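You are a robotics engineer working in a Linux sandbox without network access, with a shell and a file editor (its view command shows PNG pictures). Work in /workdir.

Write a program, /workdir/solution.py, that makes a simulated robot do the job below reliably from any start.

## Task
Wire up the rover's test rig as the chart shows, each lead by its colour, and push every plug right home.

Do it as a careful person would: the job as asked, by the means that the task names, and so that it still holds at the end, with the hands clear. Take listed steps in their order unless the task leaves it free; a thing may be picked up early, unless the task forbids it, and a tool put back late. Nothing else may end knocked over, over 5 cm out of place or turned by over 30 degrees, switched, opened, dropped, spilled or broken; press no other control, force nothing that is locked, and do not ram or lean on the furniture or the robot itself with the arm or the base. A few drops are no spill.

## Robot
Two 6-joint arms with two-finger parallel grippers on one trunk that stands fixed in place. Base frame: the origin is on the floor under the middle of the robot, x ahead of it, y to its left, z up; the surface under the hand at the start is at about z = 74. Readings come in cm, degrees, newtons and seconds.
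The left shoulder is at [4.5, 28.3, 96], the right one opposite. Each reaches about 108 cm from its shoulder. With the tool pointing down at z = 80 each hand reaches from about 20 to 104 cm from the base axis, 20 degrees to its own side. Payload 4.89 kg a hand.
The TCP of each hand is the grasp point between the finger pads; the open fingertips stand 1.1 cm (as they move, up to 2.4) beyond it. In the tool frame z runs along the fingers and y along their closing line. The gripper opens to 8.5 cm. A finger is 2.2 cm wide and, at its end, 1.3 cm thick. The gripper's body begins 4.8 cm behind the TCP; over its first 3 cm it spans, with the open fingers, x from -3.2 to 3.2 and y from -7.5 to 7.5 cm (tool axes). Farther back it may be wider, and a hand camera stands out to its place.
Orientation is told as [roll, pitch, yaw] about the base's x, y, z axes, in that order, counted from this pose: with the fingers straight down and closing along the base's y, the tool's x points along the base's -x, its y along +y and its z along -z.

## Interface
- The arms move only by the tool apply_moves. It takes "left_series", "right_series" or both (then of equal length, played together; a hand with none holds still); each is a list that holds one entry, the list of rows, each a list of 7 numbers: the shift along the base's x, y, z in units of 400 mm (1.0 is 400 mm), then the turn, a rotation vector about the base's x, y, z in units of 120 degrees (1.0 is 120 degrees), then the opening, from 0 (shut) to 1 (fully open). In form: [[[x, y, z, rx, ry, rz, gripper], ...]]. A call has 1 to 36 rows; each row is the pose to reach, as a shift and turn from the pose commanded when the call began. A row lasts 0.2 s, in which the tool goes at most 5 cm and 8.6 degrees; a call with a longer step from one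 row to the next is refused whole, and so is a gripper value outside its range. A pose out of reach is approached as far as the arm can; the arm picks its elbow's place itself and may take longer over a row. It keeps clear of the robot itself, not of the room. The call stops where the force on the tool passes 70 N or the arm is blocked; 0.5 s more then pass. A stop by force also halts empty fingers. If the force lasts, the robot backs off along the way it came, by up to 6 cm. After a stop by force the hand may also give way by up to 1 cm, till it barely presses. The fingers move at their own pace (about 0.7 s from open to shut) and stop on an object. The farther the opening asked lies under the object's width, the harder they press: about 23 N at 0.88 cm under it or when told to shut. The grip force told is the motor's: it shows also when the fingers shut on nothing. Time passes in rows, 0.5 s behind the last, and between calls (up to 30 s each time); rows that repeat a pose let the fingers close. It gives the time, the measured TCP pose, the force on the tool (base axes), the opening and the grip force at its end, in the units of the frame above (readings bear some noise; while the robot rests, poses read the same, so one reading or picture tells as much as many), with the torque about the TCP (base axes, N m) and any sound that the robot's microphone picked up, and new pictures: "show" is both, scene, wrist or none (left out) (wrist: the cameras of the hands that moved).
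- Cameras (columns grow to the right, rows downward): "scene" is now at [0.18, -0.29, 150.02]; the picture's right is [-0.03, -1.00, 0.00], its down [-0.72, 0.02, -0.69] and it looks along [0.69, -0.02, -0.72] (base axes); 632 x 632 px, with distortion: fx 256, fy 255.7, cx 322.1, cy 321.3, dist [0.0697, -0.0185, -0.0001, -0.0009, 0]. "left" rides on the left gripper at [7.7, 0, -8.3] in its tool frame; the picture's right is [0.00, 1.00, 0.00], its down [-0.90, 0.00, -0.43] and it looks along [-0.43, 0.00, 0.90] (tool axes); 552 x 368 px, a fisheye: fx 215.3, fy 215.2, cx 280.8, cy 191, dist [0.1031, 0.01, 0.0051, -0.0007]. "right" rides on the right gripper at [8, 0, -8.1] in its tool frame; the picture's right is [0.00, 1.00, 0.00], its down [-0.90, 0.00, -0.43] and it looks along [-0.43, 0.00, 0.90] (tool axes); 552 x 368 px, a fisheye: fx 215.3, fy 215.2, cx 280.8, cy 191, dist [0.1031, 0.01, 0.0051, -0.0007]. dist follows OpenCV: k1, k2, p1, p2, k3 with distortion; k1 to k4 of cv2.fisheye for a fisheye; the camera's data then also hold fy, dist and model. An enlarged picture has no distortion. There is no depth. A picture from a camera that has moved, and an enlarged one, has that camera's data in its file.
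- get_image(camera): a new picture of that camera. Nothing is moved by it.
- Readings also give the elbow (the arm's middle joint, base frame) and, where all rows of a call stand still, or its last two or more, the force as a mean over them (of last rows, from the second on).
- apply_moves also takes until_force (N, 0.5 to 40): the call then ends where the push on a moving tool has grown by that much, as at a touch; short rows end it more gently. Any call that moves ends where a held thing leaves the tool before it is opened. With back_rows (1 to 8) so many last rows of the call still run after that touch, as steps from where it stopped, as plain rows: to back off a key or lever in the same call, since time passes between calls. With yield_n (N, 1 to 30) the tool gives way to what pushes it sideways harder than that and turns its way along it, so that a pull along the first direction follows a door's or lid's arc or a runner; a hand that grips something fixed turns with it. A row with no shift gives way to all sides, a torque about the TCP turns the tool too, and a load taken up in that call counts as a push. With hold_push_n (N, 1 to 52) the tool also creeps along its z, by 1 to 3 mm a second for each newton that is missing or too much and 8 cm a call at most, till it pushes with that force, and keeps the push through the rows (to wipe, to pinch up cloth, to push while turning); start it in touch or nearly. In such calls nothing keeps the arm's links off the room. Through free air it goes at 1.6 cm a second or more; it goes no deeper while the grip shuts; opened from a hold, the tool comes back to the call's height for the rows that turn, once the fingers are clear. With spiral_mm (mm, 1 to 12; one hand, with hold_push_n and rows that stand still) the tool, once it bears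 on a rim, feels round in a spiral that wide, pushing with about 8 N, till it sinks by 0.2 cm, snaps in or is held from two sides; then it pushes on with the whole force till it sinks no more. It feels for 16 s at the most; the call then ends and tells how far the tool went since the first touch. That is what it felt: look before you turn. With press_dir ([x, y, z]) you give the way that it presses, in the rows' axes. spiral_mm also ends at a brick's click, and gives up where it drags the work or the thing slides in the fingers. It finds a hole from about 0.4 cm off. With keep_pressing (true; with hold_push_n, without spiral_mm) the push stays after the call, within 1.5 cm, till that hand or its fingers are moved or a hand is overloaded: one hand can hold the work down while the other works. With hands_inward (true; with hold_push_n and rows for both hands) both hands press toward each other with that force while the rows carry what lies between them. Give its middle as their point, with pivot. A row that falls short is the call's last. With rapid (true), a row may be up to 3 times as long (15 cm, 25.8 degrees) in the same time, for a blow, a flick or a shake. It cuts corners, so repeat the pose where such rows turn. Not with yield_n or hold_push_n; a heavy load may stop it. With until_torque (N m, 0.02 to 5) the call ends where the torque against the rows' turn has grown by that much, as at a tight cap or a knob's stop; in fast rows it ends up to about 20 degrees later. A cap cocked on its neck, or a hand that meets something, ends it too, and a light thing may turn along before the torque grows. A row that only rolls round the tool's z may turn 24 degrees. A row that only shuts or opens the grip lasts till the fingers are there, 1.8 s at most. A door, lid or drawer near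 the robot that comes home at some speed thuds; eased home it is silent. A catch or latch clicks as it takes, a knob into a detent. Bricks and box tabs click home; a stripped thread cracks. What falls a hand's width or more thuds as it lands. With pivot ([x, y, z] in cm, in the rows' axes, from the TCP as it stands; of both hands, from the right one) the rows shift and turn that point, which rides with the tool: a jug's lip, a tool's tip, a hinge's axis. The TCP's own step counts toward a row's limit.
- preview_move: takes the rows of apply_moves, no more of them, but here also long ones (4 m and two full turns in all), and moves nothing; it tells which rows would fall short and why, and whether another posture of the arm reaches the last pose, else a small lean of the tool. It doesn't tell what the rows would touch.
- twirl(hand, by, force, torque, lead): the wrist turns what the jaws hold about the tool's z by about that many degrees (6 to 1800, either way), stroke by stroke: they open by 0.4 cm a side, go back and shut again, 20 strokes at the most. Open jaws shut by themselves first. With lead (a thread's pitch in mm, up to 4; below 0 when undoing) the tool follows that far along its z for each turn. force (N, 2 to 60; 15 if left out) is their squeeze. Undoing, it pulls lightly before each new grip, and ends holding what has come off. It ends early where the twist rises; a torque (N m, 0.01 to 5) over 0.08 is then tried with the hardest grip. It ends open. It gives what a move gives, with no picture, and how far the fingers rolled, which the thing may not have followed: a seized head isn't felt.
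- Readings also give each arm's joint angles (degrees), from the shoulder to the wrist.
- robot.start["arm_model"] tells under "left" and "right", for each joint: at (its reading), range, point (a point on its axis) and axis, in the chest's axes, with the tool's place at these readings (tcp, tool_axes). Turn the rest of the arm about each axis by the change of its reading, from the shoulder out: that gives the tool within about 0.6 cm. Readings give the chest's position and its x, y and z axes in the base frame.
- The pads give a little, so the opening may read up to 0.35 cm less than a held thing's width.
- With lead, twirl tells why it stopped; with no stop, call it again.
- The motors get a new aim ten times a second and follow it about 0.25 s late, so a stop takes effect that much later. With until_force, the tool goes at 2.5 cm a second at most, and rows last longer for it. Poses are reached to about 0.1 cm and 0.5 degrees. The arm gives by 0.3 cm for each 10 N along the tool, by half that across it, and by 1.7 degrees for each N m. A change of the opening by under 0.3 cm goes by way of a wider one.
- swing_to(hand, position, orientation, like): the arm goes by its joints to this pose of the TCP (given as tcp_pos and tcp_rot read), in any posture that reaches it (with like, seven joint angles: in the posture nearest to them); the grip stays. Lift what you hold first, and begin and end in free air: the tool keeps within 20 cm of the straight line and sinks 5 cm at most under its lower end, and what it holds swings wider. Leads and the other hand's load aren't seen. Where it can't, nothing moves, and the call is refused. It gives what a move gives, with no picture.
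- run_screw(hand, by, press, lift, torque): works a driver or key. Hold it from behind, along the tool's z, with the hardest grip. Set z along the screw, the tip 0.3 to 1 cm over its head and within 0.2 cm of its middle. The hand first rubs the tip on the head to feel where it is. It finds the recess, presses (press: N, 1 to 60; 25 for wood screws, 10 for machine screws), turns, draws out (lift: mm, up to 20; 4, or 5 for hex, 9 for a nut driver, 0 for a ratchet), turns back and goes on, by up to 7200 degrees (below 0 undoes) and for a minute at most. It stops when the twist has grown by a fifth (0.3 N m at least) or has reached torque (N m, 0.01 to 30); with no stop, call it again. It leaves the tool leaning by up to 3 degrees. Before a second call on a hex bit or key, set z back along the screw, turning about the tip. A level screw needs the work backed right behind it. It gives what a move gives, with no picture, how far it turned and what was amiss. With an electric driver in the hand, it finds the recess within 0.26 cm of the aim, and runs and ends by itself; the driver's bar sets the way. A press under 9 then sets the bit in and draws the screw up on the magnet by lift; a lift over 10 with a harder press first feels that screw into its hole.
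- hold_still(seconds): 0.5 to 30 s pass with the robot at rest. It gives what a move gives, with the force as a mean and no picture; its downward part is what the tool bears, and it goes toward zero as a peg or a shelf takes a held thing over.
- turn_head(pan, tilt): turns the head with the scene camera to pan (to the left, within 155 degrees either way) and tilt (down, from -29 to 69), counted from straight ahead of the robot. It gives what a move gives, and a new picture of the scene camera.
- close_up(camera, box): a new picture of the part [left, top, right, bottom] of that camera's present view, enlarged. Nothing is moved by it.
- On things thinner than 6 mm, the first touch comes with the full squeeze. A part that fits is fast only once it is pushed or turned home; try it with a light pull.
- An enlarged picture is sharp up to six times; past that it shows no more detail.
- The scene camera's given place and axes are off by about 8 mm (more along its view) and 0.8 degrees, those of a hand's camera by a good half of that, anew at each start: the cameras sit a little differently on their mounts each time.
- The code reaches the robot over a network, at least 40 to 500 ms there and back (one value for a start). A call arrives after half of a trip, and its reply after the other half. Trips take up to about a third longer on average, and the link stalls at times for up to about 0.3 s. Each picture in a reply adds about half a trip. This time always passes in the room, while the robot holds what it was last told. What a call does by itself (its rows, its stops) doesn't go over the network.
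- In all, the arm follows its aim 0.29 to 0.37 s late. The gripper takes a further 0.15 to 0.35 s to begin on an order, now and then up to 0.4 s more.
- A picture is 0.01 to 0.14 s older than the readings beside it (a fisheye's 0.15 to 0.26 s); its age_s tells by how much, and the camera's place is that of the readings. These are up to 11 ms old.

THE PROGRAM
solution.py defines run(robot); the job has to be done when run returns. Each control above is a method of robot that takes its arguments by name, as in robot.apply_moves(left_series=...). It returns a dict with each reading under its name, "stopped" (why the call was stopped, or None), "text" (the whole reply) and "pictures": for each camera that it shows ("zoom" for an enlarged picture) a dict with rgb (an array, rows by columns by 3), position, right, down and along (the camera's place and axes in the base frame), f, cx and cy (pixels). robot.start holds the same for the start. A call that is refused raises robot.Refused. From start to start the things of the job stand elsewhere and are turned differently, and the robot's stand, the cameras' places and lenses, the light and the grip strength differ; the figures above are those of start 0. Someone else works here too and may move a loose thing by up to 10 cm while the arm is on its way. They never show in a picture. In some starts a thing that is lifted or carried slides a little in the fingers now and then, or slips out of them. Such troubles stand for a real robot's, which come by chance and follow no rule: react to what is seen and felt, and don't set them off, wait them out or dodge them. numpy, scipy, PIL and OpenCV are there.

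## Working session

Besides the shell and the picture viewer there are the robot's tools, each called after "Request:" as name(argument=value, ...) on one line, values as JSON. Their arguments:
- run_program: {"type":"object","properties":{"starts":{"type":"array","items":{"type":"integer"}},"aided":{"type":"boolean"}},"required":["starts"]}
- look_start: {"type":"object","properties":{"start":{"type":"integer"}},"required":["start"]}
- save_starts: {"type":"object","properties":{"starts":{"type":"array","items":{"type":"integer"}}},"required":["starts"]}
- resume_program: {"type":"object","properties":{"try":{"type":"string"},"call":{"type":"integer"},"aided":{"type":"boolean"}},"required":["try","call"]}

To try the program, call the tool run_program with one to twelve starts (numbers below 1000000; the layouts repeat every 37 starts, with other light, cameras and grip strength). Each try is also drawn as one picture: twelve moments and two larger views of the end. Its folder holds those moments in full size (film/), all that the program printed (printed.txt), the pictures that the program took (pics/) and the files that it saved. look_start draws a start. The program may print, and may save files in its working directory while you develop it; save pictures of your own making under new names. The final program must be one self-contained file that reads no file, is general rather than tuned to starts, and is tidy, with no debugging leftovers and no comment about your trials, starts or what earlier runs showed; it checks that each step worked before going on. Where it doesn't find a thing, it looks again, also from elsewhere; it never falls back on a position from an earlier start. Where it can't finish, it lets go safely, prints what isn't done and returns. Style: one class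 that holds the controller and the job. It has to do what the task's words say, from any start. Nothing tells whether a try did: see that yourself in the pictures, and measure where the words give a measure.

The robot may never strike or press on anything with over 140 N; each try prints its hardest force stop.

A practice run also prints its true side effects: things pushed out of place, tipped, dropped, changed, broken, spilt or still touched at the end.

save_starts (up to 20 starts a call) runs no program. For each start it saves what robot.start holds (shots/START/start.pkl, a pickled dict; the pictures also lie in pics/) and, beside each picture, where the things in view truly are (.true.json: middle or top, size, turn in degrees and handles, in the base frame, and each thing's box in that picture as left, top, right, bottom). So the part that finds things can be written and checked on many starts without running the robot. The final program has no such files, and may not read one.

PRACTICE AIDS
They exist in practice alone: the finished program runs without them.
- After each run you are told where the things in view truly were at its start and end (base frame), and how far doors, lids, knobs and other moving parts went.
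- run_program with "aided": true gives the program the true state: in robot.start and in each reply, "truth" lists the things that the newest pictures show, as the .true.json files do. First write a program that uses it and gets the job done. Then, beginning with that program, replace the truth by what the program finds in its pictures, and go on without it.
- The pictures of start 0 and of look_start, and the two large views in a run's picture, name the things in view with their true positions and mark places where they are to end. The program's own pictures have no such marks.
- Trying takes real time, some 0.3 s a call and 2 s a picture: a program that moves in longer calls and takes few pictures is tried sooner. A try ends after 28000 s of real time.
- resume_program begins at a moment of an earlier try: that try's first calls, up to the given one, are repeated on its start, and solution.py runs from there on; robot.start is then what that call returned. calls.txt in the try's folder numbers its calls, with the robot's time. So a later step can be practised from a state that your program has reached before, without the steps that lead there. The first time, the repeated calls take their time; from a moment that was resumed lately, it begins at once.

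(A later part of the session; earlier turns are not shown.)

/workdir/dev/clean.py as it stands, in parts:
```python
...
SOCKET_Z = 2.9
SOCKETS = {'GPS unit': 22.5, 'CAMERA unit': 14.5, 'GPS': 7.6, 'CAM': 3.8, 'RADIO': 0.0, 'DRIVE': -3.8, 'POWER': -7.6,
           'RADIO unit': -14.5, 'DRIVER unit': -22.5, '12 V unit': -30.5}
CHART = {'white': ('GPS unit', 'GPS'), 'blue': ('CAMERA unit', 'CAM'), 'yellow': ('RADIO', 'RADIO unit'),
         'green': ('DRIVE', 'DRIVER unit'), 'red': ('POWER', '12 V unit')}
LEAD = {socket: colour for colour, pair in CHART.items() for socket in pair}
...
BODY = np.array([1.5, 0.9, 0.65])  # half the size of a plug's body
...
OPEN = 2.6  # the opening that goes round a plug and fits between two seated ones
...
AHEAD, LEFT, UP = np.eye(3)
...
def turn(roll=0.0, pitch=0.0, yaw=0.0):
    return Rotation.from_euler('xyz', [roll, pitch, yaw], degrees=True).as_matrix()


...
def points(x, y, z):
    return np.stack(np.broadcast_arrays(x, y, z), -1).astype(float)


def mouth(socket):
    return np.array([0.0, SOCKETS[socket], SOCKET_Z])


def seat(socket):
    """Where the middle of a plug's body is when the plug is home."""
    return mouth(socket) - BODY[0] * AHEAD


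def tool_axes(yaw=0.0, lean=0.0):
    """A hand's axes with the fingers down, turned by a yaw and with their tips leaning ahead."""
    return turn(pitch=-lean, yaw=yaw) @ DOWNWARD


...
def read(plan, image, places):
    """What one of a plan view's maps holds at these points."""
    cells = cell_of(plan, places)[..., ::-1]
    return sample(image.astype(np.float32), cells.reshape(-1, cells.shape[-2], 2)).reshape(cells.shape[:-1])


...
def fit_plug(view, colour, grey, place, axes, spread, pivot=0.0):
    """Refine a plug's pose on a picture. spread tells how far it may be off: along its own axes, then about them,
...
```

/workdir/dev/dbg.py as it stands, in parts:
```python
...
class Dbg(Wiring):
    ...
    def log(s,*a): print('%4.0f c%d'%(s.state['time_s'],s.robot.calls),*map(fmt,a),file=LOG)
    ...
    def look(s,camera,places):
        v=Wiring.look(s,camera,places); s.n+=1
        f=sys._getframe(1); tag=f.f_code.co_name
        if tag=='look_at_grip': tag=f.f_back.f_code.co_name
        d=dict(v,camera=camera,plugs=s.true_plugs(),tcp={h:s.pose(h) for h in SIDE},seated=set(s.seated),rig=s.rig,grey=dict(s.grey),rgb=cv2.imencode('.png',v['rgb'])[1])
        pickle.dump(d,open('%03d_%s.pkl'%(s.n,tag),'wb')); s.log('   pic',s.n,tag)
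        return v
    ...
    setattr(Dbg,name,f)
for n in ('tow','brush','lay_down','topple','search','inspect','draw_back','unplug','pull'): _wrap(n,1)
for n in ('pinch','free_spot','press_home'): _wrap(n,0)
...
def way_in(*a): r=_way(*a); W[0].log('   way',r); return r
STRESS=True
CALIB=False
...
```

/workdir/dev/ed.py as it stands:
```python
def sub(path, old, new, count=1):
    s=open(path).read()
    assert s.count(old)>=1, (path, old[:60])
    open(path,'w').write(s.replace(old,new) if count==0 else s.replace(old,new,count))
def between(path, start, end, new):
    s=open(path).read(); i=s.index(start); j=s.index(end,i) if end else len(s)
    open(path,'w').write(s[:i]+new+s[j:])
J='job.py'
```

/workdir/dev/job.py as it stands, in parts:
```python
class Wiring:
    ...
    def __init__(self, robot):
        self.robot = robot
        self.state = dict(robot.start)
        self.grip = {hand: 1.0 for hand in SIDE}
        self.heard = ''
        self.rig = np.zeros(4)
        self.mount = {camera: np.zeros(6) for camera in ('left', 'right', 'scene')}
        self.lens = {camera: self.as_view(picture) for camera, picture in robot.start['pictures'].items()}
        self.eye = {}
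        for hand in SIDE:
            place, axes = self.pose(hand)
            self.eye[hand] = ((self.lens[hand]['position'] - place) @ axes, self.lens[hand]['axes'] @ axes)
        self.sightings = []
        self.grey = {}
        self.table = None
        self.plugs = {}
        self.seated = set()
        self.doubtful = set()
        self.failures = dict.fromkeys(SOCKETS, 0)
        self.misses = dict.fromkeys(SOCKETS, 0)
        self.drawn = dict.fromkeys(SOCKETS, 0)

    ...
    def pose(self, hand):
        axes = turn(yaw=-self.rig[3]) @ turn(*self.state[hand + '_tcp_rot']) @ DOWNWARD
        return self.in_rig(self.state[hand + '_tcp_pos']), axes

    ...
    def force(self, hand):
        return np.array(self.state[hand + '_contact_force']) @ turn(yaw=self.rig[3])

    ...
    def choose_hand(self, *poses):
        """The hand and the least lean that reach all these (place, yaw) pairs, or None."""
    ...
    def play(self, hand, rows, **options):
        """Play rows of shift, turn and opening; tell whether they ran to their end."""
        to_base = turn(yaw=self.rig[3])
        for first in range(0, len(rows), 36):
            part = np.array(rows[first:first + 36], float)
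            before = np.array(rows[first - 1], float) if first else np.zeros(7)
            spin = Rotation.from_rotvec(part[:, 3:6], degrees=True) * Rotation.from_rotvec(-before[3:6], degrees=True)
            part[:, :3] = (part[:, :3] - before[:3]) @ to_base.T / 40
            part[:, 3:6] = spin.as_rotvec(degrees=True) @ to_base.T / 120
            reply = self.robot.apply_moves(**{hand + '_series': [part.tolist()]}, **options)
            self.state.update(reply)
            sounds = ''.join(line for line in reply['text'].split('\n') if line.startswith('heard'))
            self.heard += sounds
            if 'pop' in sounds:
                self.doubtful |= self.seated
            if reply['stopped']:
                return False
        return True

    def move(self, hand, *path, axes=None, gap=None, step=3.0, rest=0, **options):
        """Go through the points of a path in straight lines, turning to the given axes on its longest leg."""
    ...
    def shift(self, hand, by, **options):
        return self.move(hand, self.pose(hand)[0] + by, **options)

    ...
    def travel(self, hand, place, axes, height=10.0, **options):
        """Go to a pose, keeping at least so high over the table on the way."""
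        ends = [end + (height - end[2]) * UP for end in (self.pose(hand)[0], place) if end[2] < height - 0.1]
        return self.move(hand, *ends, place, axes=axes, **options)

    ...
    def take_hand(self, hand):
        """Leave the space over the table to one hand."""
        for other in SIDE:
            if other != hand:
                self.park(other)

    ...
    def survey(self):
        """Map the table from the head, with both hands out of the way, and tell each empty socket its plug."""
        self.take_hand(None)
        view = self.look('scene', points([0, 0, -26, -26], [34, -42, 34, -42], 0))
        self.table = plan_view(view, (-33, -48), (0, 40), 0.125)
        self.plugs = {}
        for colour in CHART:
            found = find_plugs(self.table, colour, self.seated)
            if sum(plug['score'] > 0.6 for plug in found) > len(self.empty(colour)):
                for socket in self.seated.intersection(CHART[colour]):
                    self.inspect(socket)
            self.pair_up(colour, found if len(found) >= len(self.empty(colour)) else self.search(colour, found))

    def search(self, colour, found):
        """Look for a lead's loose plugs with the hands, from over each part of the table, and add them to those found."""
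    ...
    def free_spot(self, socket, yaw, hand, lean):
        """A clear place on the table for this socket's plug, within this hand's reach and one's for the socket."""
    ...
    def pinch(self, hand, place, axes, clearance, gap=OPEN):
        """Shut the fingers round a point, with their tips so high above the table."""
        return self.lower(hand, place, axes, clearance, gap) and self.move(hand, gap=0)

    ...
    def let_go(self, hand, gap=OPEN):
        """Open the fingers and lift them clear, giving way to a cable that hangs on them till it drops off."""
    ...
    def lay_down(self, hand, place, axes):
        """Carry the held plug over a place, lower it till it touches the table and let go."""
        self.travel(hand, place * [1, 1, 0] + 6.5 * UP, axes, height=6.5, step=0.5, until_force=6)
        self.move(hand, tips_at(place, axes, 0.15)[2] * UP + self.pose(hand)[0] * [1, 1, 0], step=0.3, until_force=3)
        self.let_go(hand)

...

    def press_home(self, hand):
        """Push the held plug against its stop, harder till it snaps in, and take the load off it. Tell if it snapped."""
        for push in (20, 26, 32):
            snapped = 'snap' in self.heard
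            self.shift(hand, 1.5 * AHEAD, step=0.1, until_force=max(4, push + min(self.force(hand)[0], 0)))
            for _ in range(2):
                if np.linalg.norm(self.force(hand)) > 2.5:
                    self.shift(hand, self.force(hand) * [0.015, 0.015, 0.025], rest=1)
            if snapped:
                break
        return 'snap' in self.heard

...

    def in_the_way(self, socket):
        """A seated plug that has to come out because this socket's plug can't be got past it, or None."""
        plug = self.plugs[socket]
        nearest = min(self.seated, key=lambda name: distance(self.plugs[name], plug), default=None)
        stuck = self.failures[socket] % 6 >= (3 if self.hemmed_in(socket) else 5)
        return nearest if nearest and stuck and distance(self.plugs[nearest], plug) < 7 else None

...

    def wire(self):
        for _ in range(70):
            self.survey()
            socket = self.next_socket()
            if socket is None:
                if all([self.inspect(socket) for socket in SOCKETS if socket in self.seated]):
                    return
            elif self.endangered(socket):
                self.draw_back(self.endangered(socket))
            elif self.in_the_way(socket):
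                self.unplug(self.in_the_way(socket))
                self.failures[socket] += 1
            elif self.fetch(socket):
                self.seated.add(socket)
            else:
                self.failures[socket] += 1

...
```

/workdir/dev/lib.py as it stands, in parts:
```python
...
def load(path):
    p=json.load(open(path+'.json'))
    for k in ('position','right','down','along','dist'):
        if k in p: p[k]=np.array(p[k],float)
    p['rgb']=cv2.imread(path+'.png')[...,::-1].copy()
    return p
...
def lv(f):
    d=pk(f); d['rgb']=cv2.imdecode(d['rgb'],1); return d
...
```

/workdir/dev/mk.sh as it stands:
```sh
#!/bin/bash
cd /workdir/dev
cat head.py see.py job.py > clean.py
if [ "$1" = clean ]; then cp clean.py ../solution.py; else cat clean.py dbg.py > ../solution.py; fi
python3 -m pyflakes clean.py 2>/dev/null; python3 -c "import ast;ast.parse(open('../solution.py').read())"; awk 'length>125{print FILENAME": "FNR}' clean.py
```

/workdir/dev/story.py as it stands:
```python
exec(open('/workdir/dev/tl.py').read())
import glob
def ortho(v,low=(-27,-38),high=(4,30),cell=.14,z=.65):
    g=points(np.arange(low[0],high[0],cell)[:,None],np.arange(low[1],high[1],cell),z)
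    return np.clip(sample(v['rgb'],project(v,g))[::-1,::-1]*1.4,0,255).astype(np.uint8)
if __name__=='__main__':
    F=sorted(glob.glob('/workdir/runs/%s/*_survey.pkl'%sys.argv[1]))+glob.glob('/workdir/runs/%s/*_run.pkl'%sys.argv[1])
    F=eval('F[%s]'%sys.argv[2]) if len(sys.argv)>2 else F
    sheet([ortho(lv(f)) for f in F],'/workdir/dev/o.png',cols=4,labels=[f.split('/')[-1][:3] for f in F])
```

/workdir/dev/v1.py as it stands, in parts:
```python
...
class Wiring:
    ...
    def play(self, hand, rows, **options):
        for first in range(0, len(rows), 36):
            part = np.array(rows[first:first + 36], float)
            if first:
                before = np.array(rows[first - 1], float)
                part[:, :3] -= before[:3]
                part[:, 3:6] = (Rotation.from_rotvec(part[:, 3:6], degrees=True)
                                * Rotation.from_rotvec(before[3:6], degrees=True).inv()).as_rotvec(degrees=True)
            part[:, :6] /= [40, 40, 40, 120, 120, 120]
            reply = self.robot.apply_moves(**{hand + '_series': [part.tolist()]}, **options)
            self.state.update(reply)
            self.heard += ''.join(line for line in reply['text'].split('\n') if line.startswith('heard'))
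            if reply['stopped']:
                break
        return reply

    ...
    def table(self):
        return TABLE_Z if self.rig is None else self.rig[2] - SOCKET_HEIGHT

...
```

```bash
cd /workdir/dev; awk '/pic 17 survey/,/pic 21 survey/' ../runs/018_start45/log.txt | cut -c1-250; cat t15.py; python3 - <<'EOF'
import glob,pickle,numpy as np
np.set_printoptions(precision=2,suppress=True)
for f in sorted(glob.glob('/workdir/runs/018_start45/*.pkl')):
    d=pickle.load(open(f,'rb'))
    for t in d['plugs']:
        if t['colour']=='yellow' and abs(t['place'][1])<1 and t['place'][2]>2: print(f[-16:],t['place'],round(t['yaw']),t['score'],end=' | ')
EOF
```

```text
 240 c129    pic 17 survey
 240 c129 survey 4 (w[-6.25 10.75] y-12 s0.79 w[-7.38  5.25] y-12 s0.76 y[ -4.88 -12.5 ] y-24 s0.81 y[ -7.62 -17.5 ] y-27 s0.79 g[-7.38 -1.  ] y-12 s0.79 g[-8.62 -6.5 ] y-12 s0.80) [0.2 0.2 0.2 0.1 0.2 0.2]
 240 c129 PLAN (RADIO) y[ -4.88 -12.5 ] y-24 s0.81 {risk:0.02 room:1.47}
 245 c131    pic 18 hover
 245 c131      fit_plug fit0.80 [-0.01  0.02 -0.    0.    0.   -0.67]
 245 c131   hover left 0 y[ -5.07 -12.5 ] y-28 s0.90 err[0.02 0.04 0.  ] tyaw-28 tilt90 {}  grip [-0.12  0.    0.  ] -27.67 1.41
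 256 c137   pinch left [ -5.18 -12.44   0.65] R[  0.    0.  -27.7] 0.14 -> True 1.82 [ -5.24 -12.51   2.64]
 256 c138    pic 19 grasp
 256 c138      fit_plug fit0.91 [ 0.05 -0.03 -0.   -0.   -0.   -0.  ]
 256 c138      fit_plug fit0.92 [ 0.08 -0.01 -0.05  0.    0.17  0.  ]
 256 c138   refit ([-0.19 -0.03  1.99] R[0. 0. 0.]) err[ 0.01 -0.07 -0.1 ] tyaw-28 tilt90
 269 c144    pic 20 insert
 269 c144      fit_plug fit0.87 [-0.03  0.03 -0.   -0.    0.    0.  ]
 269 c144      fit_plug fit0.88 [-0.04  0.03  0.02 -0.    1.29 -0.  ]
 269 c144   refit ([-0.16  0.    1.99] R[ 0.  0. -0.]) err[ 0.03  0.06 -0.08] tyaw-0 tilt90
 269 c144      find_socket [ 0.    0.01 -0.04]
 278 c149      mv l {until_force:16} ([-1.55 -0.02  4.82] R[ 0.   0.8 -0.1]) F [-10.3    1.02   0.3 ] gap 1.82 None heard: snap
 279 c150      mv l {until_force:9.70} ([-1.55 -0.02  4.82] R[ 0.1  0.7 -0.1]) F [-1.4  0.4 -1.2] gap 1.82 stopped in row 5 (left hand): the force on the tool changed by as much as was asked; the commanded pose now li
 279 c150   press_home left -> True 1.82 [-1.55 -0.02  4.82]
 287 c152   fetch -> True
 290 c154    pic 21 survey
exec(open('/workdir/dev/tl.py').read())
import glob,re
for d in sorted(glob.glob('/workdir/runs/%s_start*'%sys.argv[1])):
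    L=open(d+'/log.txt').read().split('\n'); cur=None; out=[]
    for i,l in enumerate(L):
        m=re.search(r'INSPECT (.*)',l)
        if m: cur=m.group(1)
        m=re.search(r'pic (\d+) inspect',l)
        if m:
            v=lv(d+'/%03d_inspect.pkl'%int(m.group(1))); f=re.search(r'fit([\d.]+) \[(.*)\]',L[i+1]); ch=np.array(f.group(2).split(),float)
            T=[t for t in v['plugs'] if t['colour']==LEAD[cur]]
            t=min(T,key=lambda t:np.linalg.norm(t['place']-seat(cur))) if T else None
            e=t['place']-seat(cur) if t else np.zeros(3)
            out.append((cur,float(f.group(1)),ch[0],ch[4],ch[5],e[0],t['score']-90 if t else 0,t['yaw'] if t else 0))
    A=np.array([o[1:] for o in out]); print(d[-8:],'n',len(out),'minfit %.2f'%A[:,0].min(),'depth med %.2f true med %.2f'%(np.median(A[:,1]),np.median(A[:,4])))
    for o in out:
        if o[1]<.5 or o[2]<-.13 or max(abs(o[3]),abs(o[4]))>3.5 or o[5]<np.median(A[:,4])-.12: print('    %-12s fit %.2f depth %.2f pitch %.1f yaw %.1f | true dx %.2f tilt %.0f yaw %.0f'%o)
5/020_insert.pkl [-4.38 -0.01  3.05] 0 90 | 5/021_survey.pkl [-1.48 -0.01  2.85] 0 90 | 45/022_hover.pkl [-1.48 -0.01  2.85] 0 90 | 45/023_grasp.pkl [-1.48 -0.01  2.85] 0 90 | 5/024_insert.pkl [-1.48 -0.01  2.85] 0 90 | 5/025_survey.pkl [-1.48 -0.01  2.85] 0 90 | 45/026_hover.pkl [-1.48 -0.01  2.85] 0 90 | 45/027_brush.pkl [-1.48 -0.01  2.85] 0 90 | 45/028_grasp.pkl [-1.48 -0.01  2.85] 0 90 | 5/029_insert.pkl [-1.48 -0.01  2.85] 0 90 | 5/030_survey.pkl [-1.48 -0.01  2.85] 0 90 | 45/031_hover.pkl [-1.48 -0.01  2.85] 0 90 | 45/032_brush.pkl [-1.48 -0.01  2.85] 0 90 | 5/033_survey.pkl [-1.48 -0.01  2.85] 0 90 | 45/034_hover.pkl [-1.48 -0.01  2.85] 0 90 | 5/035_survey.pkl [-1.48 -0.01  2.85] 0 90 | 45/036_hover.pkl [-1.48 -0.01  2.85] 0 90 | 45/037_brush.pkl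 [-1.48 -0.01  2.85] 0 90 | 45/038_grasp.pkl [-1.48 -0.01  2.85] 0 90 | 5/039_insert.pkl [-1.48 -0.01  2.85] 0 90 | 5/040_survey.pkl [-1.48 -0.01  2.85] 0 90 | 45/041_hover.pkl [-1.48 -0.01  2.85] 0 90 | 45/042_brush.pkl [-1.48 -0.01  2.85] 0 90 | 45/043_grasp.pkl [-1.48 -0.01  2.85] 0 90 | 5/044_insert.pkl [-1.48 -0.02  2.85] 1 90 | 5/045_survey.pkl [-1.48 -0.02  2.85] 1 90 | 45/046_hover.pkl [-1.48 -0.02  2.85] 1 90 | 45/047_brush.pkl [-1.58 -0.44  2.85] 11 90 | 5/048_survey.pkl [-1.68 -0.23  2.85] 7 89 | 45/049_hover.pkl [-1.68 -0.23  2.85] 7 89 | 45/050_brush.pkl [-1.68 -0.55  2.85] 13 90 | 5/051_survey.pkl [-1.78 -0.34  2.85] 9 90 | 45/052_hover.pkl [-1.78 -0.34  2.85] 9 90 | 5/053_survey.pkl [-1.78 -0.33  2.85] 8 90 | 45/054_hover.pkl [-1.78 -0.33  2.85] 8 90 | 45/055_brush.pkl [-1.78 -0.23  2.85] 7 90 | 5/056_survey.pkl [-1.78 -0.23  2.85] 7 90 | 45/057_hover.pkl [-1.78 -0.23  2.85] 7 90 | 45/058_brush.pkl [-1.78  0.09  2.85] -2 90 | 45/059_grasp.pkl [-1.78  0.09  2.85] -2 90 | 5/060_insert.pkl [-1.78  0.09  2.85] -2 89 | 5/061_survey.pkl [-1.78  0.09  2.85] -1 89 | /062_inspect.pkl [-1.78  0.09  2.85] -1 89 | /063_inspect.pkl [-1.78  0.09  2.85] -1 89 | /064_inspect.pkl [-1.78  0.09  2.85] -1 89 | /065_inspect.pkl [-1.78  0.09  2.85] -1 89 | /066_inspect.pkl [-1.78  0.09  2.85] -1 89 | /067_inspect.pkl [-1.78  0.09  2.85] -1 89 | /068_inspect.pkl [-1.78  0.09  2.85] -1 89 | /069_inspect.pkl [-1.78  0.09  2.85] -1 89 | /070_inspect.pkl [-1.78  0.09  2.85] -1 89 | /071_inspect.pkl [-1.78  0.09  2.85] -1 89 | rt45/072_run.pkl [-1.78  0.09  2.85] -1 89 | 
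```

```bash
cd /workdir/dev; python3 t15.py 017 | cut -c1-120; python3 t15.py 018 | cut -c1-120
```

```text
_start12 n 10 minfit 0.70 depth med 0.02 true med 0.01
_start13 n 18 minfit 0.00 depth med 0.03 true med -0.10
    DRIVE        fit 0.85 depth -0.21 pitch 3.9 yaw 7.3 | true dx -0.27 tilt -2 yaw 7
    DRIVE        fit 0.71 depth -0.13 pitch 4.7 yaw 0.5 | true dx -0.08 tilt -1 yaw 0
    DRIVER unit  fit 0.00 depth 0.00 pitch 0.0 yaw 0.0 | true dx -8.48 tilt 0 yaw -34
_start14 n 10 minfit 0.84 depth med 0.01 true med 0.03
    CAM          fit 0.90 depth -0.04 pitch 3.7 yaw -0.7 | true dx 0.03 tilt -1 yaw -0
_start16 n 10 minfit 0.68 depth med 0.05 true med -0.05
_start17 n 10 minfit 0.83 depth med 0.01 true med 0.07
_start18 n 10 minfit 0.83 depth med -0.01 true med -0.05
7_start3 n 10 minfit 0.70 depth med 0.01 true med 0.03
    RADIO        fit 0.78 depth -0.08 pitch 4.2 yaw 1.5 | true dx 0.02 tilt 0 yaw 1
    12 V unit    fit 0.84 depth -0.04 pitch -0.5 yaw -0.3 | true dx -0.12 tilt 1 yaw -0
7_start4 n 10 minfit 0.78 depth med -0.02 true med -0.04
7_start6 n 10 minfit 0.81 depth med 0.02 true med 0.00
7_start7 n 10 minfit 0.82 depth med 0.02 true med 0.02
7_start8 n 10 minfit 0.77 depth med 0.02 true med 0.03
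7_start9 n 11 minfit 0.82 depth med 0.00 true med 0.03
    GPS unit     fit 0.89 depth -0.14 pitch 0.8 yaw 7.3 | true dx -0.05 tilt 1 yaw 7
_start40 n 10 minfit 0.80 depth med -0.04 true med 0.02
    RADIO        fit 0.80 depth -0.12 pitch 3.8 yaw 2.2 | true dx 0.01 tilt 0 yaw 2
    DRIVE        fit 0.80 depth -0.12 pitch 3.9 yaw 0.2 | true dx 0.01 tilt 0 yaw -0
    POWER        fit 0.89 depth -0.19 pitch 0.8 yaw 2.4 | true dx -0.04 tilt 2 yaw 3
_start41 n 10 minfit 0.83 depth med 0.00 true med -0.03
_start43 n 10 minfit 0.84 depth med 0.00 true med 0.03
    DRIVER unit  fit 0.92 depth 0.01 pitch -0.0 yaw -0.4 | true dx -0.10 tilt 0 yaw -0
    12 V unit    fit 0.86 depth -0.04 pitch -0.5 yaw -0.2 | true dx -0.09 tilt 0 yaw -0
_start44 n 11 minfit 0.78 depth med 0.03 true med -0.00
    CAMERA unit  fit 0.78 depth -0.20 pitch 0.6 yaw 9.2 | true dx -0.10 tilt 2 yaw 9
    CAM          fit 0.88 depth -0.11 pitch 1.5 yaw 3.9 | true dx -0.10 tilt 1 yaw 4
_start45 n 10 minfit 0.73 depth med 0.02 true med 0.01
    RADIO        fit 0.93 depth -0.23 pitch 1.6 yaw -1.4 | true dx -0.28 tilt -1 yaw -1
    POWER        fit 0.88 depth -0.02 pitch 4.3 yaw 0.9 | true dx -0.05 tilt -3 yaw 1
_start46 n 10 minfit 0.76 depth med -0.02 true med 0.05
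    POWER        fit 0.87 depth -0.13 pitch 1.5 yaw -4.4 | true dx -0.01 tilt 1 yaw -4
    12 V unit    fit 0.76 depth -0.15 pitch 1.9 yaw -6.0 | true dx -0.18 tilt 0 yaw -5
_start49 n 10 minfit 0.68 depth med 0.01 true med 0.03
_start50 n 11 minfit 0.68 depth med 0.01 true med -0.04
    GPS          fit 0.89 depth -0.04 pitch 3.6 yaw 0.5 | true dx -0.04 tilt 0 yaw 0
    RADIO        fit 0.91 depth -0.20 pitch 2.8 yaw 6.3 | true dx -0.13 tilt 0 yaw 6
    POWER        fit 0.90 depth -0.22 pitch 2.4 yaw 7.4 | true dx -0.08 tilt 0 yaw 7
_start51 n 10 minfit 0.75 depth med 0.00 true med -0.02
_start53 n 10 minfit 0.81 depth med -0.06 true med 0.02
    CAMERA unit  fit 0.87 depth -0.04 pitch 3.6 yaw -2.1 | true dx 0.07 tilt 0 yaw -2
    GPS          fit 0.97 depth -0.06 pitch 3.6 yaw 0.1 | true dx 0.05 tilt -1 yaw -0
    RADIO        fit 0.89 depth -0.18 pitch 2.7 yaw 3.4 | true dx 0.02 tilt 2 yaw 3
    DRIVE        fit 0.82 depth -0.06 pitch 5.2 yaw 0.7 | true dx 0.01 tilt -1 yaw -0
    POWER        fit 0.92 depth -0.15 pitch 2.2 yaw -2.2 | true dx -0.05 tilt 2 yaw -2
    12 V unit    fit 0.81 depth -0.01 pitch -0.3 yaw -3.3 | true dx -0.11 tilt 0 yaw -3
_start54 n 10 minfit 0.80 depth med 0.01 true med -0.02
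    GPS unit     fit 0.93 depth 0.01 pitch 3.5 yaw 3.8 | true dx 0.00 tilt -2 yaw 3
    POWER        fit 0.89 depth -0.17 pitch -0.5 yaw -0.3 | true dx -0.08 tilt 4 yaw -1
_start55 n 11 minfit 0.82 depth med 0.00 true med 0.02
    POWER        fit 0.87 depth -0.28 pitch 1.3 yaw -4.2 | true dx -0.23 tilt 1 yaw -3
```

```bash
cd /workdir/dev; grep -h -A8 "INSPECT" ../runs/01[78]_start*/log.txt | grep -c "press_home"; for s in 55 44 50; do awk '/INSPECT/,0' ../runs/018_start$s/log.txt | grep -B3 "press_home" | grep -o "until_force[^}]*\|heard.*\|press_home.*" | tr '\n' ' '; echo; done; cat > t19.py <<'EOF'
exec(open('/workdir/dev/tl.py').read())
import glob,re,collections
R=collections.defaultdict(list)
for d in sorted(glob.glob('/workdir/runs/%s_start*'%sys.argv[1])):
    L=open(d+'/log.txt').read().split('\n')
    for i,l in enumerate(L):
        m=re.search(r'INSPECT (.*)',l)
        if m: cur=m.group(1)
        m=re.search(r'pic (\d+) inspect',l)
        if m:
            v=lv(d+'/%03d_inspect.pkl'%int(m.group(1)))
            v['position']=v['position']-0.2*AHEAD
            g=v['grey'].get(v['camera'])
            if g is None: continue
            f=fit_plug(v,LEAD[cur],g,seat(cur),np.eye(3),[0.4,0.12,0.05,0,6,5],pivot=BODY[0])
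            R[cur].append(f['change'][0])
for k,x in R.items(): print('%-12s'%k,np.sort(x)[::-1])
EOF
python3 t19.py 017; python3 story.py 018_start46 -6:
```

```text
10
until_force:20 until_force:26 until_force:31.40 press_home left -> False 1.79 [-1.05 -7.61  4.8 ] 
until_force:20 until_force:26 until_force:31.30 press_home left -> False 1.80 [-1.28 14.47  4.84] 
until_force:20 until_force:25.40 until_force:32 press_home right -> False 1.78 [-1.42 -7.59  4.83] 
GPS unit     [-0.14 -0.14 -0.14 -0.16 -0.17 -0.18 -0.2  -0.21 -0.21 -0.22 -0.23 -0.24 -0.25 -0.3 ]
CAMERA unit  [ 0.   -0.   -0.01 -0.04 -0.04 -0.05 -0.06 -0.06 -0.08 -0.08 -0.11 -0.11 -0.12]
GPS          [-0.14 -0.14 -0.15 -0.16 -0.18 -0.2  -0.2  -0.21 -0.21 -0.22 -0.24 -0.25 -0.25]
CAM          [-0.08 -0.09 -0.1  -0.12 -0.12 -0.12 -0.15 -0.16 -0.19 -0.2  -0.22 -0.23 -0.24]
RADIO        [-0.09 -0.1  -0.12 -0.16 -0.17 -0.19 -0.19 -0.21 -0.22 -0.23 -0.26 -0.28]
DRIVE        [-0.04 -0.11 -0.13 -0.13 -0.15 -0.18 -0.2  -0.21 -0.22 -0.25 -0.27 -0.28 -0.32 -0.39]
POWER        [-0.05 -0.06 -0.07 -0.07 -0.07 -0.09 -0.11 -0.13 -0.16 -0.17 -0.26 -0.27]
RADIO unit   [-0.12 -0.14 -0.15 -0.15 -0.15 -0.16 -0.17 -0.17 -0.19 -0.19 -0.2  -0.24]
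DRIVER unit  [ 0.   -0.08 -0.08 -0.1  -0.11 -0.12 -0.14 -0.14 -0.15 -0.19 -0.2  -0.2  -0.23 -0.24]
12 V unit    [-0.03 -0.04 -0.05 -0.06 -0.1  -0.11 -0.13 -0.13 -0.13 -0.17 -0.21 -0.22]
```

View /workdir/dev/o.png

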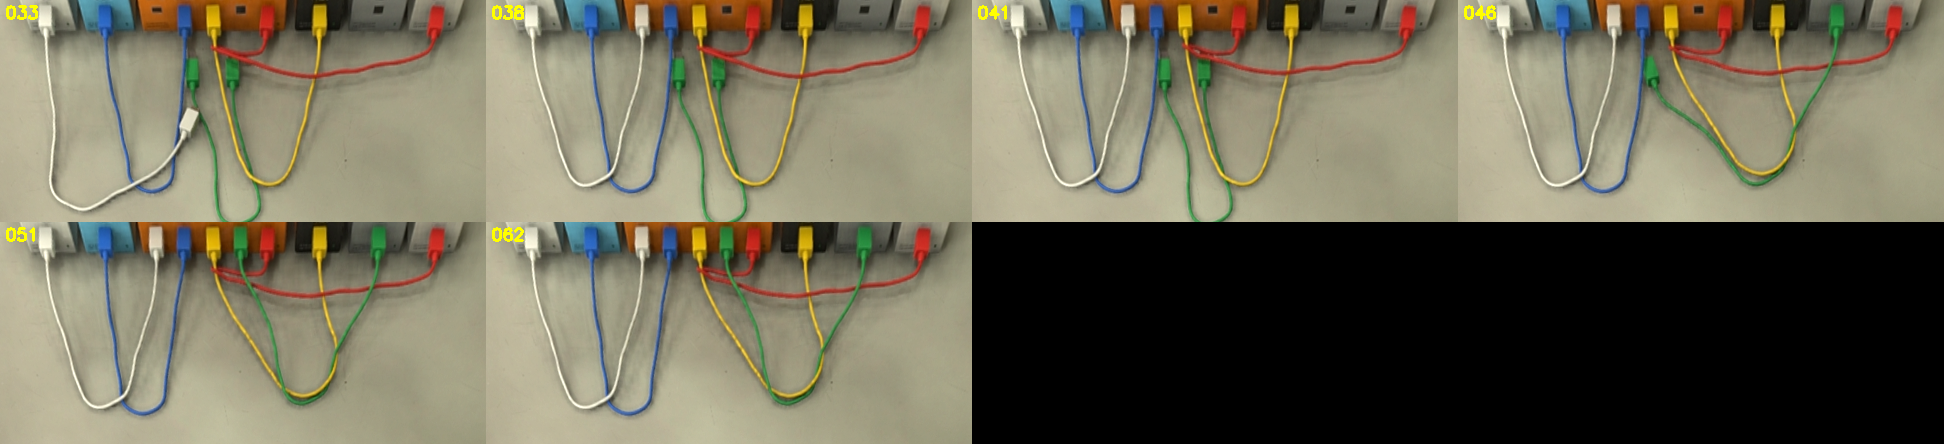

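```bash
cd /workdir/dev; python3 - <<'EOF'
exec(open('ed.py').read())
sub(J,"        self.doubtful = set()\n","")
between(J,"            sounds = ''.join","            if reply['stopped']:","""            self.heard += ''.join(line for line in reply['text'].split('\\n') if line.startswith('heard'))
""")
sub(J,"""                for socket in self.seated.intersection(CHART[colour]):
                    self.inspect(socket)""","""                self.seated -= {socket for socket in CHART[colour] if socket in self.seated and not self.inspect(socket)}""")
between(J,"    def press_home(","    def in_the_way(",'''    def press(self, hand, push):
        """Push the held plug against its stop with this force, and take the load off it again."""
        self.shift(hand, 1.5 * AHEAD, step=0.1, until_force=max(4, push + min(self.force(hand)[0], 0)))
        for _ in range(2):
            if np.linalg.norm(self.force(hand)) > 2.5:
                self.shift(hand, self.force(hand) * [0.015, 0.015, 0.025], rest=1)

    def press_home(self, hand):
        """Press the held plug harder till it snaps in, and once more after that. Tell if it snapped."""
        for push in (20, 26, 32):
            snapped = 'snap' in self.heard
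            self.press(hand, push)
            if snapped:
                break
        return 'snap' in self.heard

    def inspect(self, socket):
        """Look at the plug in a socket. Gives its pose and how that differs from home, or None if it has come out."""
        hand, _ = self.choose_hand((seat(socket), 0))
        self.take_hand(hand)
        self.travel(hand, seat(socket) + [-2.5, 0, 6.5], tool_axes(0, 28), height=11, gap=OPEN, step=4.5, rest=2)
        view = self.look(hand, seat(socket) + points([2.5, -6, 0, 0], [0, 0, 3.5, -3.5], 0))
        fit = fit_plug(view, LEAD[socket], self.grey.get(hand, self.table['grey']), seat(socket), np.eye(3),
                       [0.4, 0.12, 0.05, 0, 6, 5], pivot=BODY[0])
        return fit if fit['fit'] > 0.4 else None

    def is_home(self, socket, tolerance):
        fit = self.inspect(socket)
        if not fit:
            self.seated.discard(socket)
        return fit and fit['change'][0] > -tolerance and abs(fit['change'][4:]).max() < 35 * tolerance

    def push_again(self, socket, push):
        """Take hold of the plug in a socket, level it and push it against its stop."""
        fit = self.inspect(socket)
        hand, lean = self.choose_hand((seat(socket), 0))
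        if fit and self.pinch(hand, (fit['place'] + seat(socket)) / 2, tool_axes(0, lean), fit['place'][2] - 0.5):
            depth, pitch = fit['change'][[0, 4]]
            if abs(pitch) > 6:
                nose, (place, axes) = mouth(socket) + depth * AHEAD, self.pose(hand)
                self.move(hand, nose + turn(pitch=-pitch) @ (place - nose), axes=turn(pitch=-pitch) @ axes, step=0.1)
            self.press(hand, push)
            self.let_go(hand)

    def unplug(self, socket):
        """Take a plug out of its socket again and lay it down."""
        hand, lean = self.choose_hand((seat(socket), 0))
        self.take_hand(hand)
        self.travel(hand, seat(socket) + 7 * UP, tool_axes(0, lean), gap=OPEN, step=4.5, rest=2)
        if self.pinch(hand, seat(socket), tool_axes(0, lean), SOCKET_Z - 0.5):
            if self.shift(hand, -3 * AHEAD, step=0.2, until_force=30):
                self.seated.discard(socket)
                self.lay_down(hand, self.free_spot(socket, 0, hand, lean), tool_axes(0, lean))
            else:
                self.press(hand, 24)
                self.let_go(hand)

''')
sub(J,"    def wire(self):",'''    def secure(self):
        """Push every plug once more, as work beside it may have eased it out, and look at each. Tell if all are home."""
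        doubtful = plugged = [socket for socket in SOCKETS if socket in self.seated]
        for push, tolerance in ((22, 0.18), (28, 0.25), (34, 0.32)):
            for socket in doubtful:
                self.push_again(socket, push)
            doubtful = [socket for socket in plugged if not self.is_home(socket, tolerance)]
            if not doubtful or not self.seated.issuperset(plugged):
                return not doubtful
        for socket in doubtful:
            self.unplug(socket)
            self.seated.discard(socket)
        return False

    def wire(self):''')
sub(J,"if all([self.inspect(socket) for socket in SOCKETS if socket in self.seated]):","if self.secure():")
D='dbg.py'
sub(D,"STRESS=True","STRESS=False")
sub(D,"'unplug','pull')","'unplug','pull','push_again')")
EOF
./mk.sh; for s in 41 53 54 44; do echo == $s; python3 acts.py 018_start$s | sed -e 's/ s0\.[0-9]*//; s/risk://; s/grip \[/g[/; s/<F8.[0-9]* STOP> //' | grep -v "} hov{} g[^w]*pT1.[78][0-9] HOME$" | cut -c1-200; done
```

```text
== 41
25 (DRIVER unit) g[-11.25 -8.88] y-12 {1.60 room:2.14} hov{red:[0. 0.19] yellow:[0. 0.72]} g[-0.12 -0. 0. ] -15.54 2.13 way [0. 0. 0.] brush=T pT1.81 HOME
30 (DRIVE) g[-9.62 -3.25] y-18 {0.00 room:2.14} hov{red:[0. 2.48] yellow:[1.89 5.99]} g[-0.12 0. 0. ] -19.27 2.29 way [-1. 1.5 0. ] brush=T pF2.57
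33 (DRIVE) g[-8.88 -2.12] y-3 {0.00 room:1.96} hov{yellow:[0. 3.98]} g[-0.12 0. 0. ] -3.60 1.99 way [-0.25 0.75 0. ] brush=T pT1.81 <F6.70 STOP> HOME
38 (GPS) w[-5.75 5.38] y57 {1.63 room:-0.61} hov{blue:[0.94 3.05]} hem g[-0.12 0. 0. ] 66.90 -0.58 TOW pT0.27 tow=None
40 (GPS unit) w[-11.12 9.25] y57 {1.67 room:-0.08} hov{white:[0. 0.9]} g[-0.5 -0. 0. ] 67.00 0.31 way [0. 0. 0.] brush=T pT1.82 spot [-10. 11.]
43 (GPS unit) w[-8.25 10. ] y-99 {1.63 room:0.42} hov{white:[0. 0.14]} g[-0.12 -0. 0. ] 68.09 0.30 pT1.82 HOME
48 (GPS) w[-2.88 3.62] y69 {0.00 room:-1.30} hov lost
50 (GPS) w[-2.88 3.62] y69 {0.00 room:-1.30} hov lost TOW pF1.12 tow=None
52 UNPLUG CAM pT1.78 <F30 pop> spot [-9. 9.]
53 UNPLUG RADIO pT1.80 <F30 pop> spot [-9. 2.]
54 (GPS) w[-11.25 5.5 ] y102 {0.00 room:0.73} hov{blue:[0. 0.76] white:[0. 0.57]} g[-0.12 0. 0. ] 90.29 1.20 way [0. 0. 0.] brush=T pT1.82 HOME
60 (CAM) b[-8. 8.12] y-9 {0.00 room:1.82} hov{white:[0. 3.08]} g[-0.12 0. 0. ] -9.56 1.95 way [0. 0. 0.] brush=T pT1.80 <F6.20 STOP> HOME
65 (RADIO) y[-5.25 2.12] y21 {0.00 room:0.34} hov{blue:[0. 5.74] white:[0.01 0.16]} g[-0.9 -0. 0. ] 21.00 0.60 way [ 0. -0.25 0. ] brush=T pT1.95 HOME
70
== 53
17 (RADIO) y[-12.25 -13.12] y0 {0.00 room:2.05} hov{red:[0. 3.19]} g[-0.12 -0. 0. ] -3.30 2.13 way [ 0. -0.5 0. ] brush=T pT1.80 <F6.99 STOP> HOME
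26 (GPS unit) w[-10.5 13.62] y-3 {0.67 room:2.14} hov lost
28 (GPS unit) w[-10.38 13.62] y-3 {0.67 room:2.14} hov{blue:[2.85 0.45]} g[-0.12 -0. 0. ] -4.81 2.02 way [ 0.75 -1.75 0. ] brush=T pT1.79 HOME
33 (GPS) w[-10.75 7.88] y-3 {0.00 room:2.61} hov{green:[0. 0.98] blue:[2.19 2.49]} g[-0.12 -0. 0. ] -1.00 2.60 way [1.25 1.5 0. ] brush=T pF2.60
36 SEARCH white () (GPS) w[-8.3 5.5] y-27 {0.00 room:0.91} hov lost TOW pT0.04 tow=None
42 (GPS) w[-8.25 5.25] y-27 {0.00 room:0.58} hov lost
44 (GPS) w[-8.25 5.25] y-27 {0.00 room:0.58} hov lost TOW pT0.02 tow=None
46 (GPS) w[-8.25 5.25] y-27 {0.00 room:0.58} hov lost
48 (GPS) w[-8.25 5.25] y-27 {0.00 room:0.58} hov lost TOW pT0.00 tow=None
50 (GPS) w[-8.25 5.25] y-33 {0.00 room:0.90} hov lost
52 (GPS) w[-8.25 5.25] y-33 {0.00 room:0.90} hov lost TOW pT0.01 tow=None
54 (GPS) w[-8.25 5.12] y-33 {0.00 room:0.84} hov lost
56 (GPS) w[-8.12 5.12] y-33 {0.00 room:0.73} hov lost TOW pT0.00 tow=None
58 SEARCH white () (GPS) w[-8.4 5. ] y-24 {0.00 room:0.79} hov{green:[0. 3.59] blue:[2.81 0. ]} g[-0.12 -0. 0. ] -24.53 0.81 way [0.25 2.25 0. ] brush=T pT1.76 HOME
67 (DRIVER unit) g[-6.38 -2.62] y-15 {4.23 room:0.33} hov{red:[0. 8.77] yellow:[0. 3.73]} g[-0.12 -0.2 0. ] -15.38 0.24 way [-0.25 -0.25 0. ] brush=T pF2.61
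70 (DRIVER unit) g[-6.38 -2.5 ] y-12 {4.23 room:0.38} hov{red:[0.8 9.5] yellow:[0.02 3.54]} g[-0.9 -0. 0. ] -15.00 0.40 way [-0.75 -0.5 0. ] brush=T pT1.80 HOME
75 (DRIVE) g[-4. 2.62] y30 {0.00 room:-0.57} hov{red:[0. 0.6] yellow:[0. 2.11] blue:[0. 4.41] white:[0. 0.13]} hem g[-0.9 0. 0. ] 32.43 -0.66 TOW pT0.24 tow=None
77 (DRIVE) g[-11.62 1.25] y45 {0.00 room:2.83} hov{yellow:[0. 0.28] white:[0. 0.17]} g[-0.12 -0. 0. ] 47.37 2.85 pT1.80 HOME
81
== 54
17 (RADIO) y[-9.62 -11.38] y-6 {0.62 room:0.25} hov{red:[0.79 4.03] yellow:[0. 3.45]} g[-0.5 0. 0. ] -3.68 0.58 way [2.5 1. 0. ] brush=T pF2.61
20 (RADIO) y[-9.62 -9.88] y6 {1.15 room:0.24} hov{red:[2.03 1.89] yellow:[0. 2.67] green:[0. 0.42]} g[-0.9 -0. 0. ] 5.63 0.30 way [-1.5 1. 0. ] brush=T pF2.63
23 (RADIO) y[-9.12 -9.62] y12 {1.07 room:0.20} hov{red:[0.8 2.22] yellow:[0. 2.63] green:[0. 1.02]} g[-0.9 0. 0. ] 3.18 0.35 TOW pT0.35 tow=None
25 (RADIO unit) y[-6.62 -11.38] y15 {0.65 room:1.30} hov{red:[0. 3.91] white:[0. 0.71]} g[-0.12 -0. 0. ] 15.80 1.32 way [0. 0. 0.] brush=T pF2.64
28 (RADIO unit) y[-7. -10.5] y18 {0.65 room:1.54} hov{red:[0. 4.81] white:[0. 0.36]} g[-0.12 -0. 0. ] 18.60 1.66 way [ 0. -0.25 0. ] brush=T pF2.60
31 (RADIO unit) y[-6.5 -9.62] y18 {0.65 room:0.79} hov{red:[0. 5.59] green:[0. 0.11]} g[-0.12 0. 0. ] 23.89 1.25 TOW pT0.32 tow=None
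33 (RADIO unit) y[-10.62 -10.25] y51 {0.88 room:-0.69} hov{red:[0. 3.27] yellow:[0. 0.49] green:[0. 0.82] white:[0. 0.6]} hem g[-0.12 -0.2 0. ] 49.53 -0.81 TOW pF1.13 tow=None
35 (RADIO unit) y[-10.62 -10.12] y51 {0.88 room:-0.77} hov{red:[0.03 3.05] yellow:[0. 0.49] green:[0. 1.23] white:[0. 0.42]} hem g[-0.12 -0.2 0. ] 49.22 -0.82 TOW pF1.14 tow=None
37 (RADIO) y[-12.62 -8.62] y36 {0.99 room:-0.57} hov{yellow:[0. 0.64] green:[0. 2.53] white:[0. 0.3]} hem g[-0.9 0.2 0. ] 36.31 -0.50 TOW pT0.32 tow=None
39 (RADIO unit) y[-10.5 -10.12] y48 {0.32 room:-0.00} hov{red:[0.05 2.65] green:[0. 2.05] white:[0. 0.12]} g[-0.12 -0. 0. ] 37.59 -0.02 way [0. 1. 0.] brush=T pT1.78 HOME
44 (RADIO) y[-14.75 -9.12] y33 {0.00 room:6.86} hov{green:[0. 2.3]} g[-0.12 0. 0. ] 32.95 6.90 way [-0.25 -0.75 0. ] brush=T pT1.81 HOME
49 (GPS unit) w[-8.25 12.5 ] y15 {1.41 room:2.05} hov{blue:[0. 4.76]} g[-0.12 -0. 0. ] 14.56 2.02 way [ 0. -0.25 0. ] brush=T pT1.81 <hold_push_n:17 spiral_mm:5 STOP snap> HOME
55 (GPS) w[-6.75 7.12] y12 {0.00 room:0.68} hov{blue:[0. 3.12]} g[-0.12 0. 0. ] 12.42 0.57 way [0. 0. 0.] brush=T pT1.78 HOME
64 (DRIVE) g[-7. 1.25] y24 {0.00 room:0.41} hov{yellow:[0. 5.06] blue:[0. 1.78]} g[-0.5 0. 0. ] 23.57 0.49 way [-0.25 0.25 0. ] brush=T pF2.61
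67 (DRIVE) g[-5.75 2.38] y39 {0.00 room:-0.34} hov{yellow:[0. 2.47] blue:[0. 3.61]} hem g[-0.12 0.2 0. ] 38.74 -0.40 TOW pT0.29 tow=None
69 (DRIVE) g[-6.88 3. ] y42 {0.00 room:0.53} hov{blue:[0.06 3.17]} g[-0.12 -0. 0. ] 41.78 0.58 way [ 0. -1.5 0. ] brush=T pT1.81 HOME
74
== 44
9 (RADIO) y[-13.75 -13.88] y21 {0.00 room:-0.05} hov{red:[0. 4.4] yellow:[0. 0.3] green:[0. 2.4] white:[0. 0.16]} hem g[-0.12 -0. 0. ] 31.80 -0.14 TOW pT0.36 tow=None
11 (RADIO) y[-18. -13.75] y9 {0.00 room:0.40} hov{red:[0. 3.88] yellow:[0. 0.28] green:[0. 0.73]} g[-0.12 0. 0. ] 10.66 0.46 way [-0.25 0.75 0. ] brush=T pT1.80 HOME
20 (CAM) b[-14.88 8.88] y-12 {0.00 room:2.04} hov{white:[0. 4.52]} g[-0.12 -0. 0. ] -14.53 2.16 way [0. 0. 0.] brush=T pT1.80 HOME
25 (CAMERA unit) b[-13.5 14.25] y-12 {0.00 room:5.48} hov{white:[0. 2.65]} g[-0.12 0. 0. ] -12.70 5.49 way [0. 0. 0.] brush=T pT1.81 HOME
30 (DRIVE) g[-5.12 -8.62] y0 {1.59 room:-0.27} hov{red:[0.61 2.12]} hem g[-0.9 -0. 0. ] 1.37 -0.41 TOW pT0.32 tow=None
32 (DRIVER unit) g[-8.5 -12.25] y3 {1.01 room:0.63} hov{red:[0. 3.32] yellow:[0.67 3.7 ] white:[0. 0.11]} g[-0.12 0. 0. ] 15.24 0.39 way [1. 0.75 0. ] brush=T pT1.81 HOME
38 (DRIVE) g[-4.62 -7.75] y-153 {0.00 room:-1.07} hov{red:[3.03 0.19]} hem g[-0.12 0. 0. ] 24.50 -1.09 TOW pT0.34 tow=None
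40 (DRIVE) g[-2.25 -0.12] y42 {0.00 room:-1.10} hov{yellow:[0.1 3.99]} hem g[-0.9 0. 0. ] 49.00 -0.63 TOW pT0.35 tow=None
43 (DRIVE) g[-10.88 -3.25] y48 {0.00 room:4.33} hov{yellow:[0. 4.15]} g[-0.12 -0. 0. ] 46.08 4.23 way [ 0. -0.5 0. ] brush=T pT1.79 HOME
48 (GPS) w[-6.5 4. ] y-15 {3.06 room:0.25} hov{blue:[2.93 0. ]} g[-0.12 -0. 0. ] -11.91 0.33 way [0. 2. 0.] brush=T pT1.79 HOME
53 (GPS unit) w[-3.75 9.38] y-27 {0.00 room:-0.48} hov lost
56 (GPS unit) w[-3.75 9.38] y-27 {0.00 room:-0.48} hov{white:[0. 5.22]} g[-0.9 -0. 0. ] -24.00 0.27 way [0. 0. 0.] brush=T pF2.60
59 (GPS unit) w[-3.5 9.5] y-27 {0.00 room:-0.45} hov lost TOW pT0.16 tow=None
62 (GPS unit) w[-6.25 14.62] y0 {0.00 room:0.45} hov{blue:[2.94 0. ]} g[-0.5 -0. 0. ] 0.82 0.57 way [0. 2. 0.] brush=T pT1.79 HOME
67 pT1.80 NOSNAP
```

```bash
cd /workdir/dev; ls; wc -l head.py see.py job.py dbg.py clean.py; cat mk.sh
```

```text
E0.pkl
acts.py
ba.py
ba2.py
ba3.py
brief.sh
cache10.pkl
cache12.pkl
clean.py
dbg.py
dbg1.py
dbg2.py
drift.pkl
drift.py
drift2.py
dry.py
ed.py
head.py
head_v1.py
head_v3.py
head_v4.py
head_v5.py
hov.py
job.py
job_v1.py
job_v2.py
job_v3.py
job_v4.py
job_v5.py
lib.py
m0.png
m1.png
m2.png
m3.png
meas.py
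mk.sh
mont.py
moves.pkl
moves.py
o.png
o1.png
o2.png
o3.png
o4.png
see.py
see_v1.py
see_v2.py
see_v3.py
see_v4.py
see_v5.py
starts.py
story.py
survey.py
t1.py
t10.py
t11.py
t12.py
t13.py
t14.py
t15.py
t16.py
t17.py
t18.py
t19.py
t2.py
t3.py
t4.py
t5.py
t6.py
t7.py
t8.py
t9.py
t_spot.py
tilts.py
tl.py
v1.py
xbase.py
   118 head.py
   312 see.py
   661 job.py
   111 dbg.py
  1091 clean.py
  2293 total
#!/bin/bash
cd /workdir/dev
cat head.py see.py job.py > clean.py
if [ "$1" = clean ]; then cp clean.py ../solution.py; else cat clean.py dbg.py > ../solution.py; fi
python3 -m pyflakes clean.py 2>/dev/null; python3 -c "import ast;ast.parse(open('../solution.py').read())"; awk 'length>125{print FILENAME": "FNR}' clean.py
```

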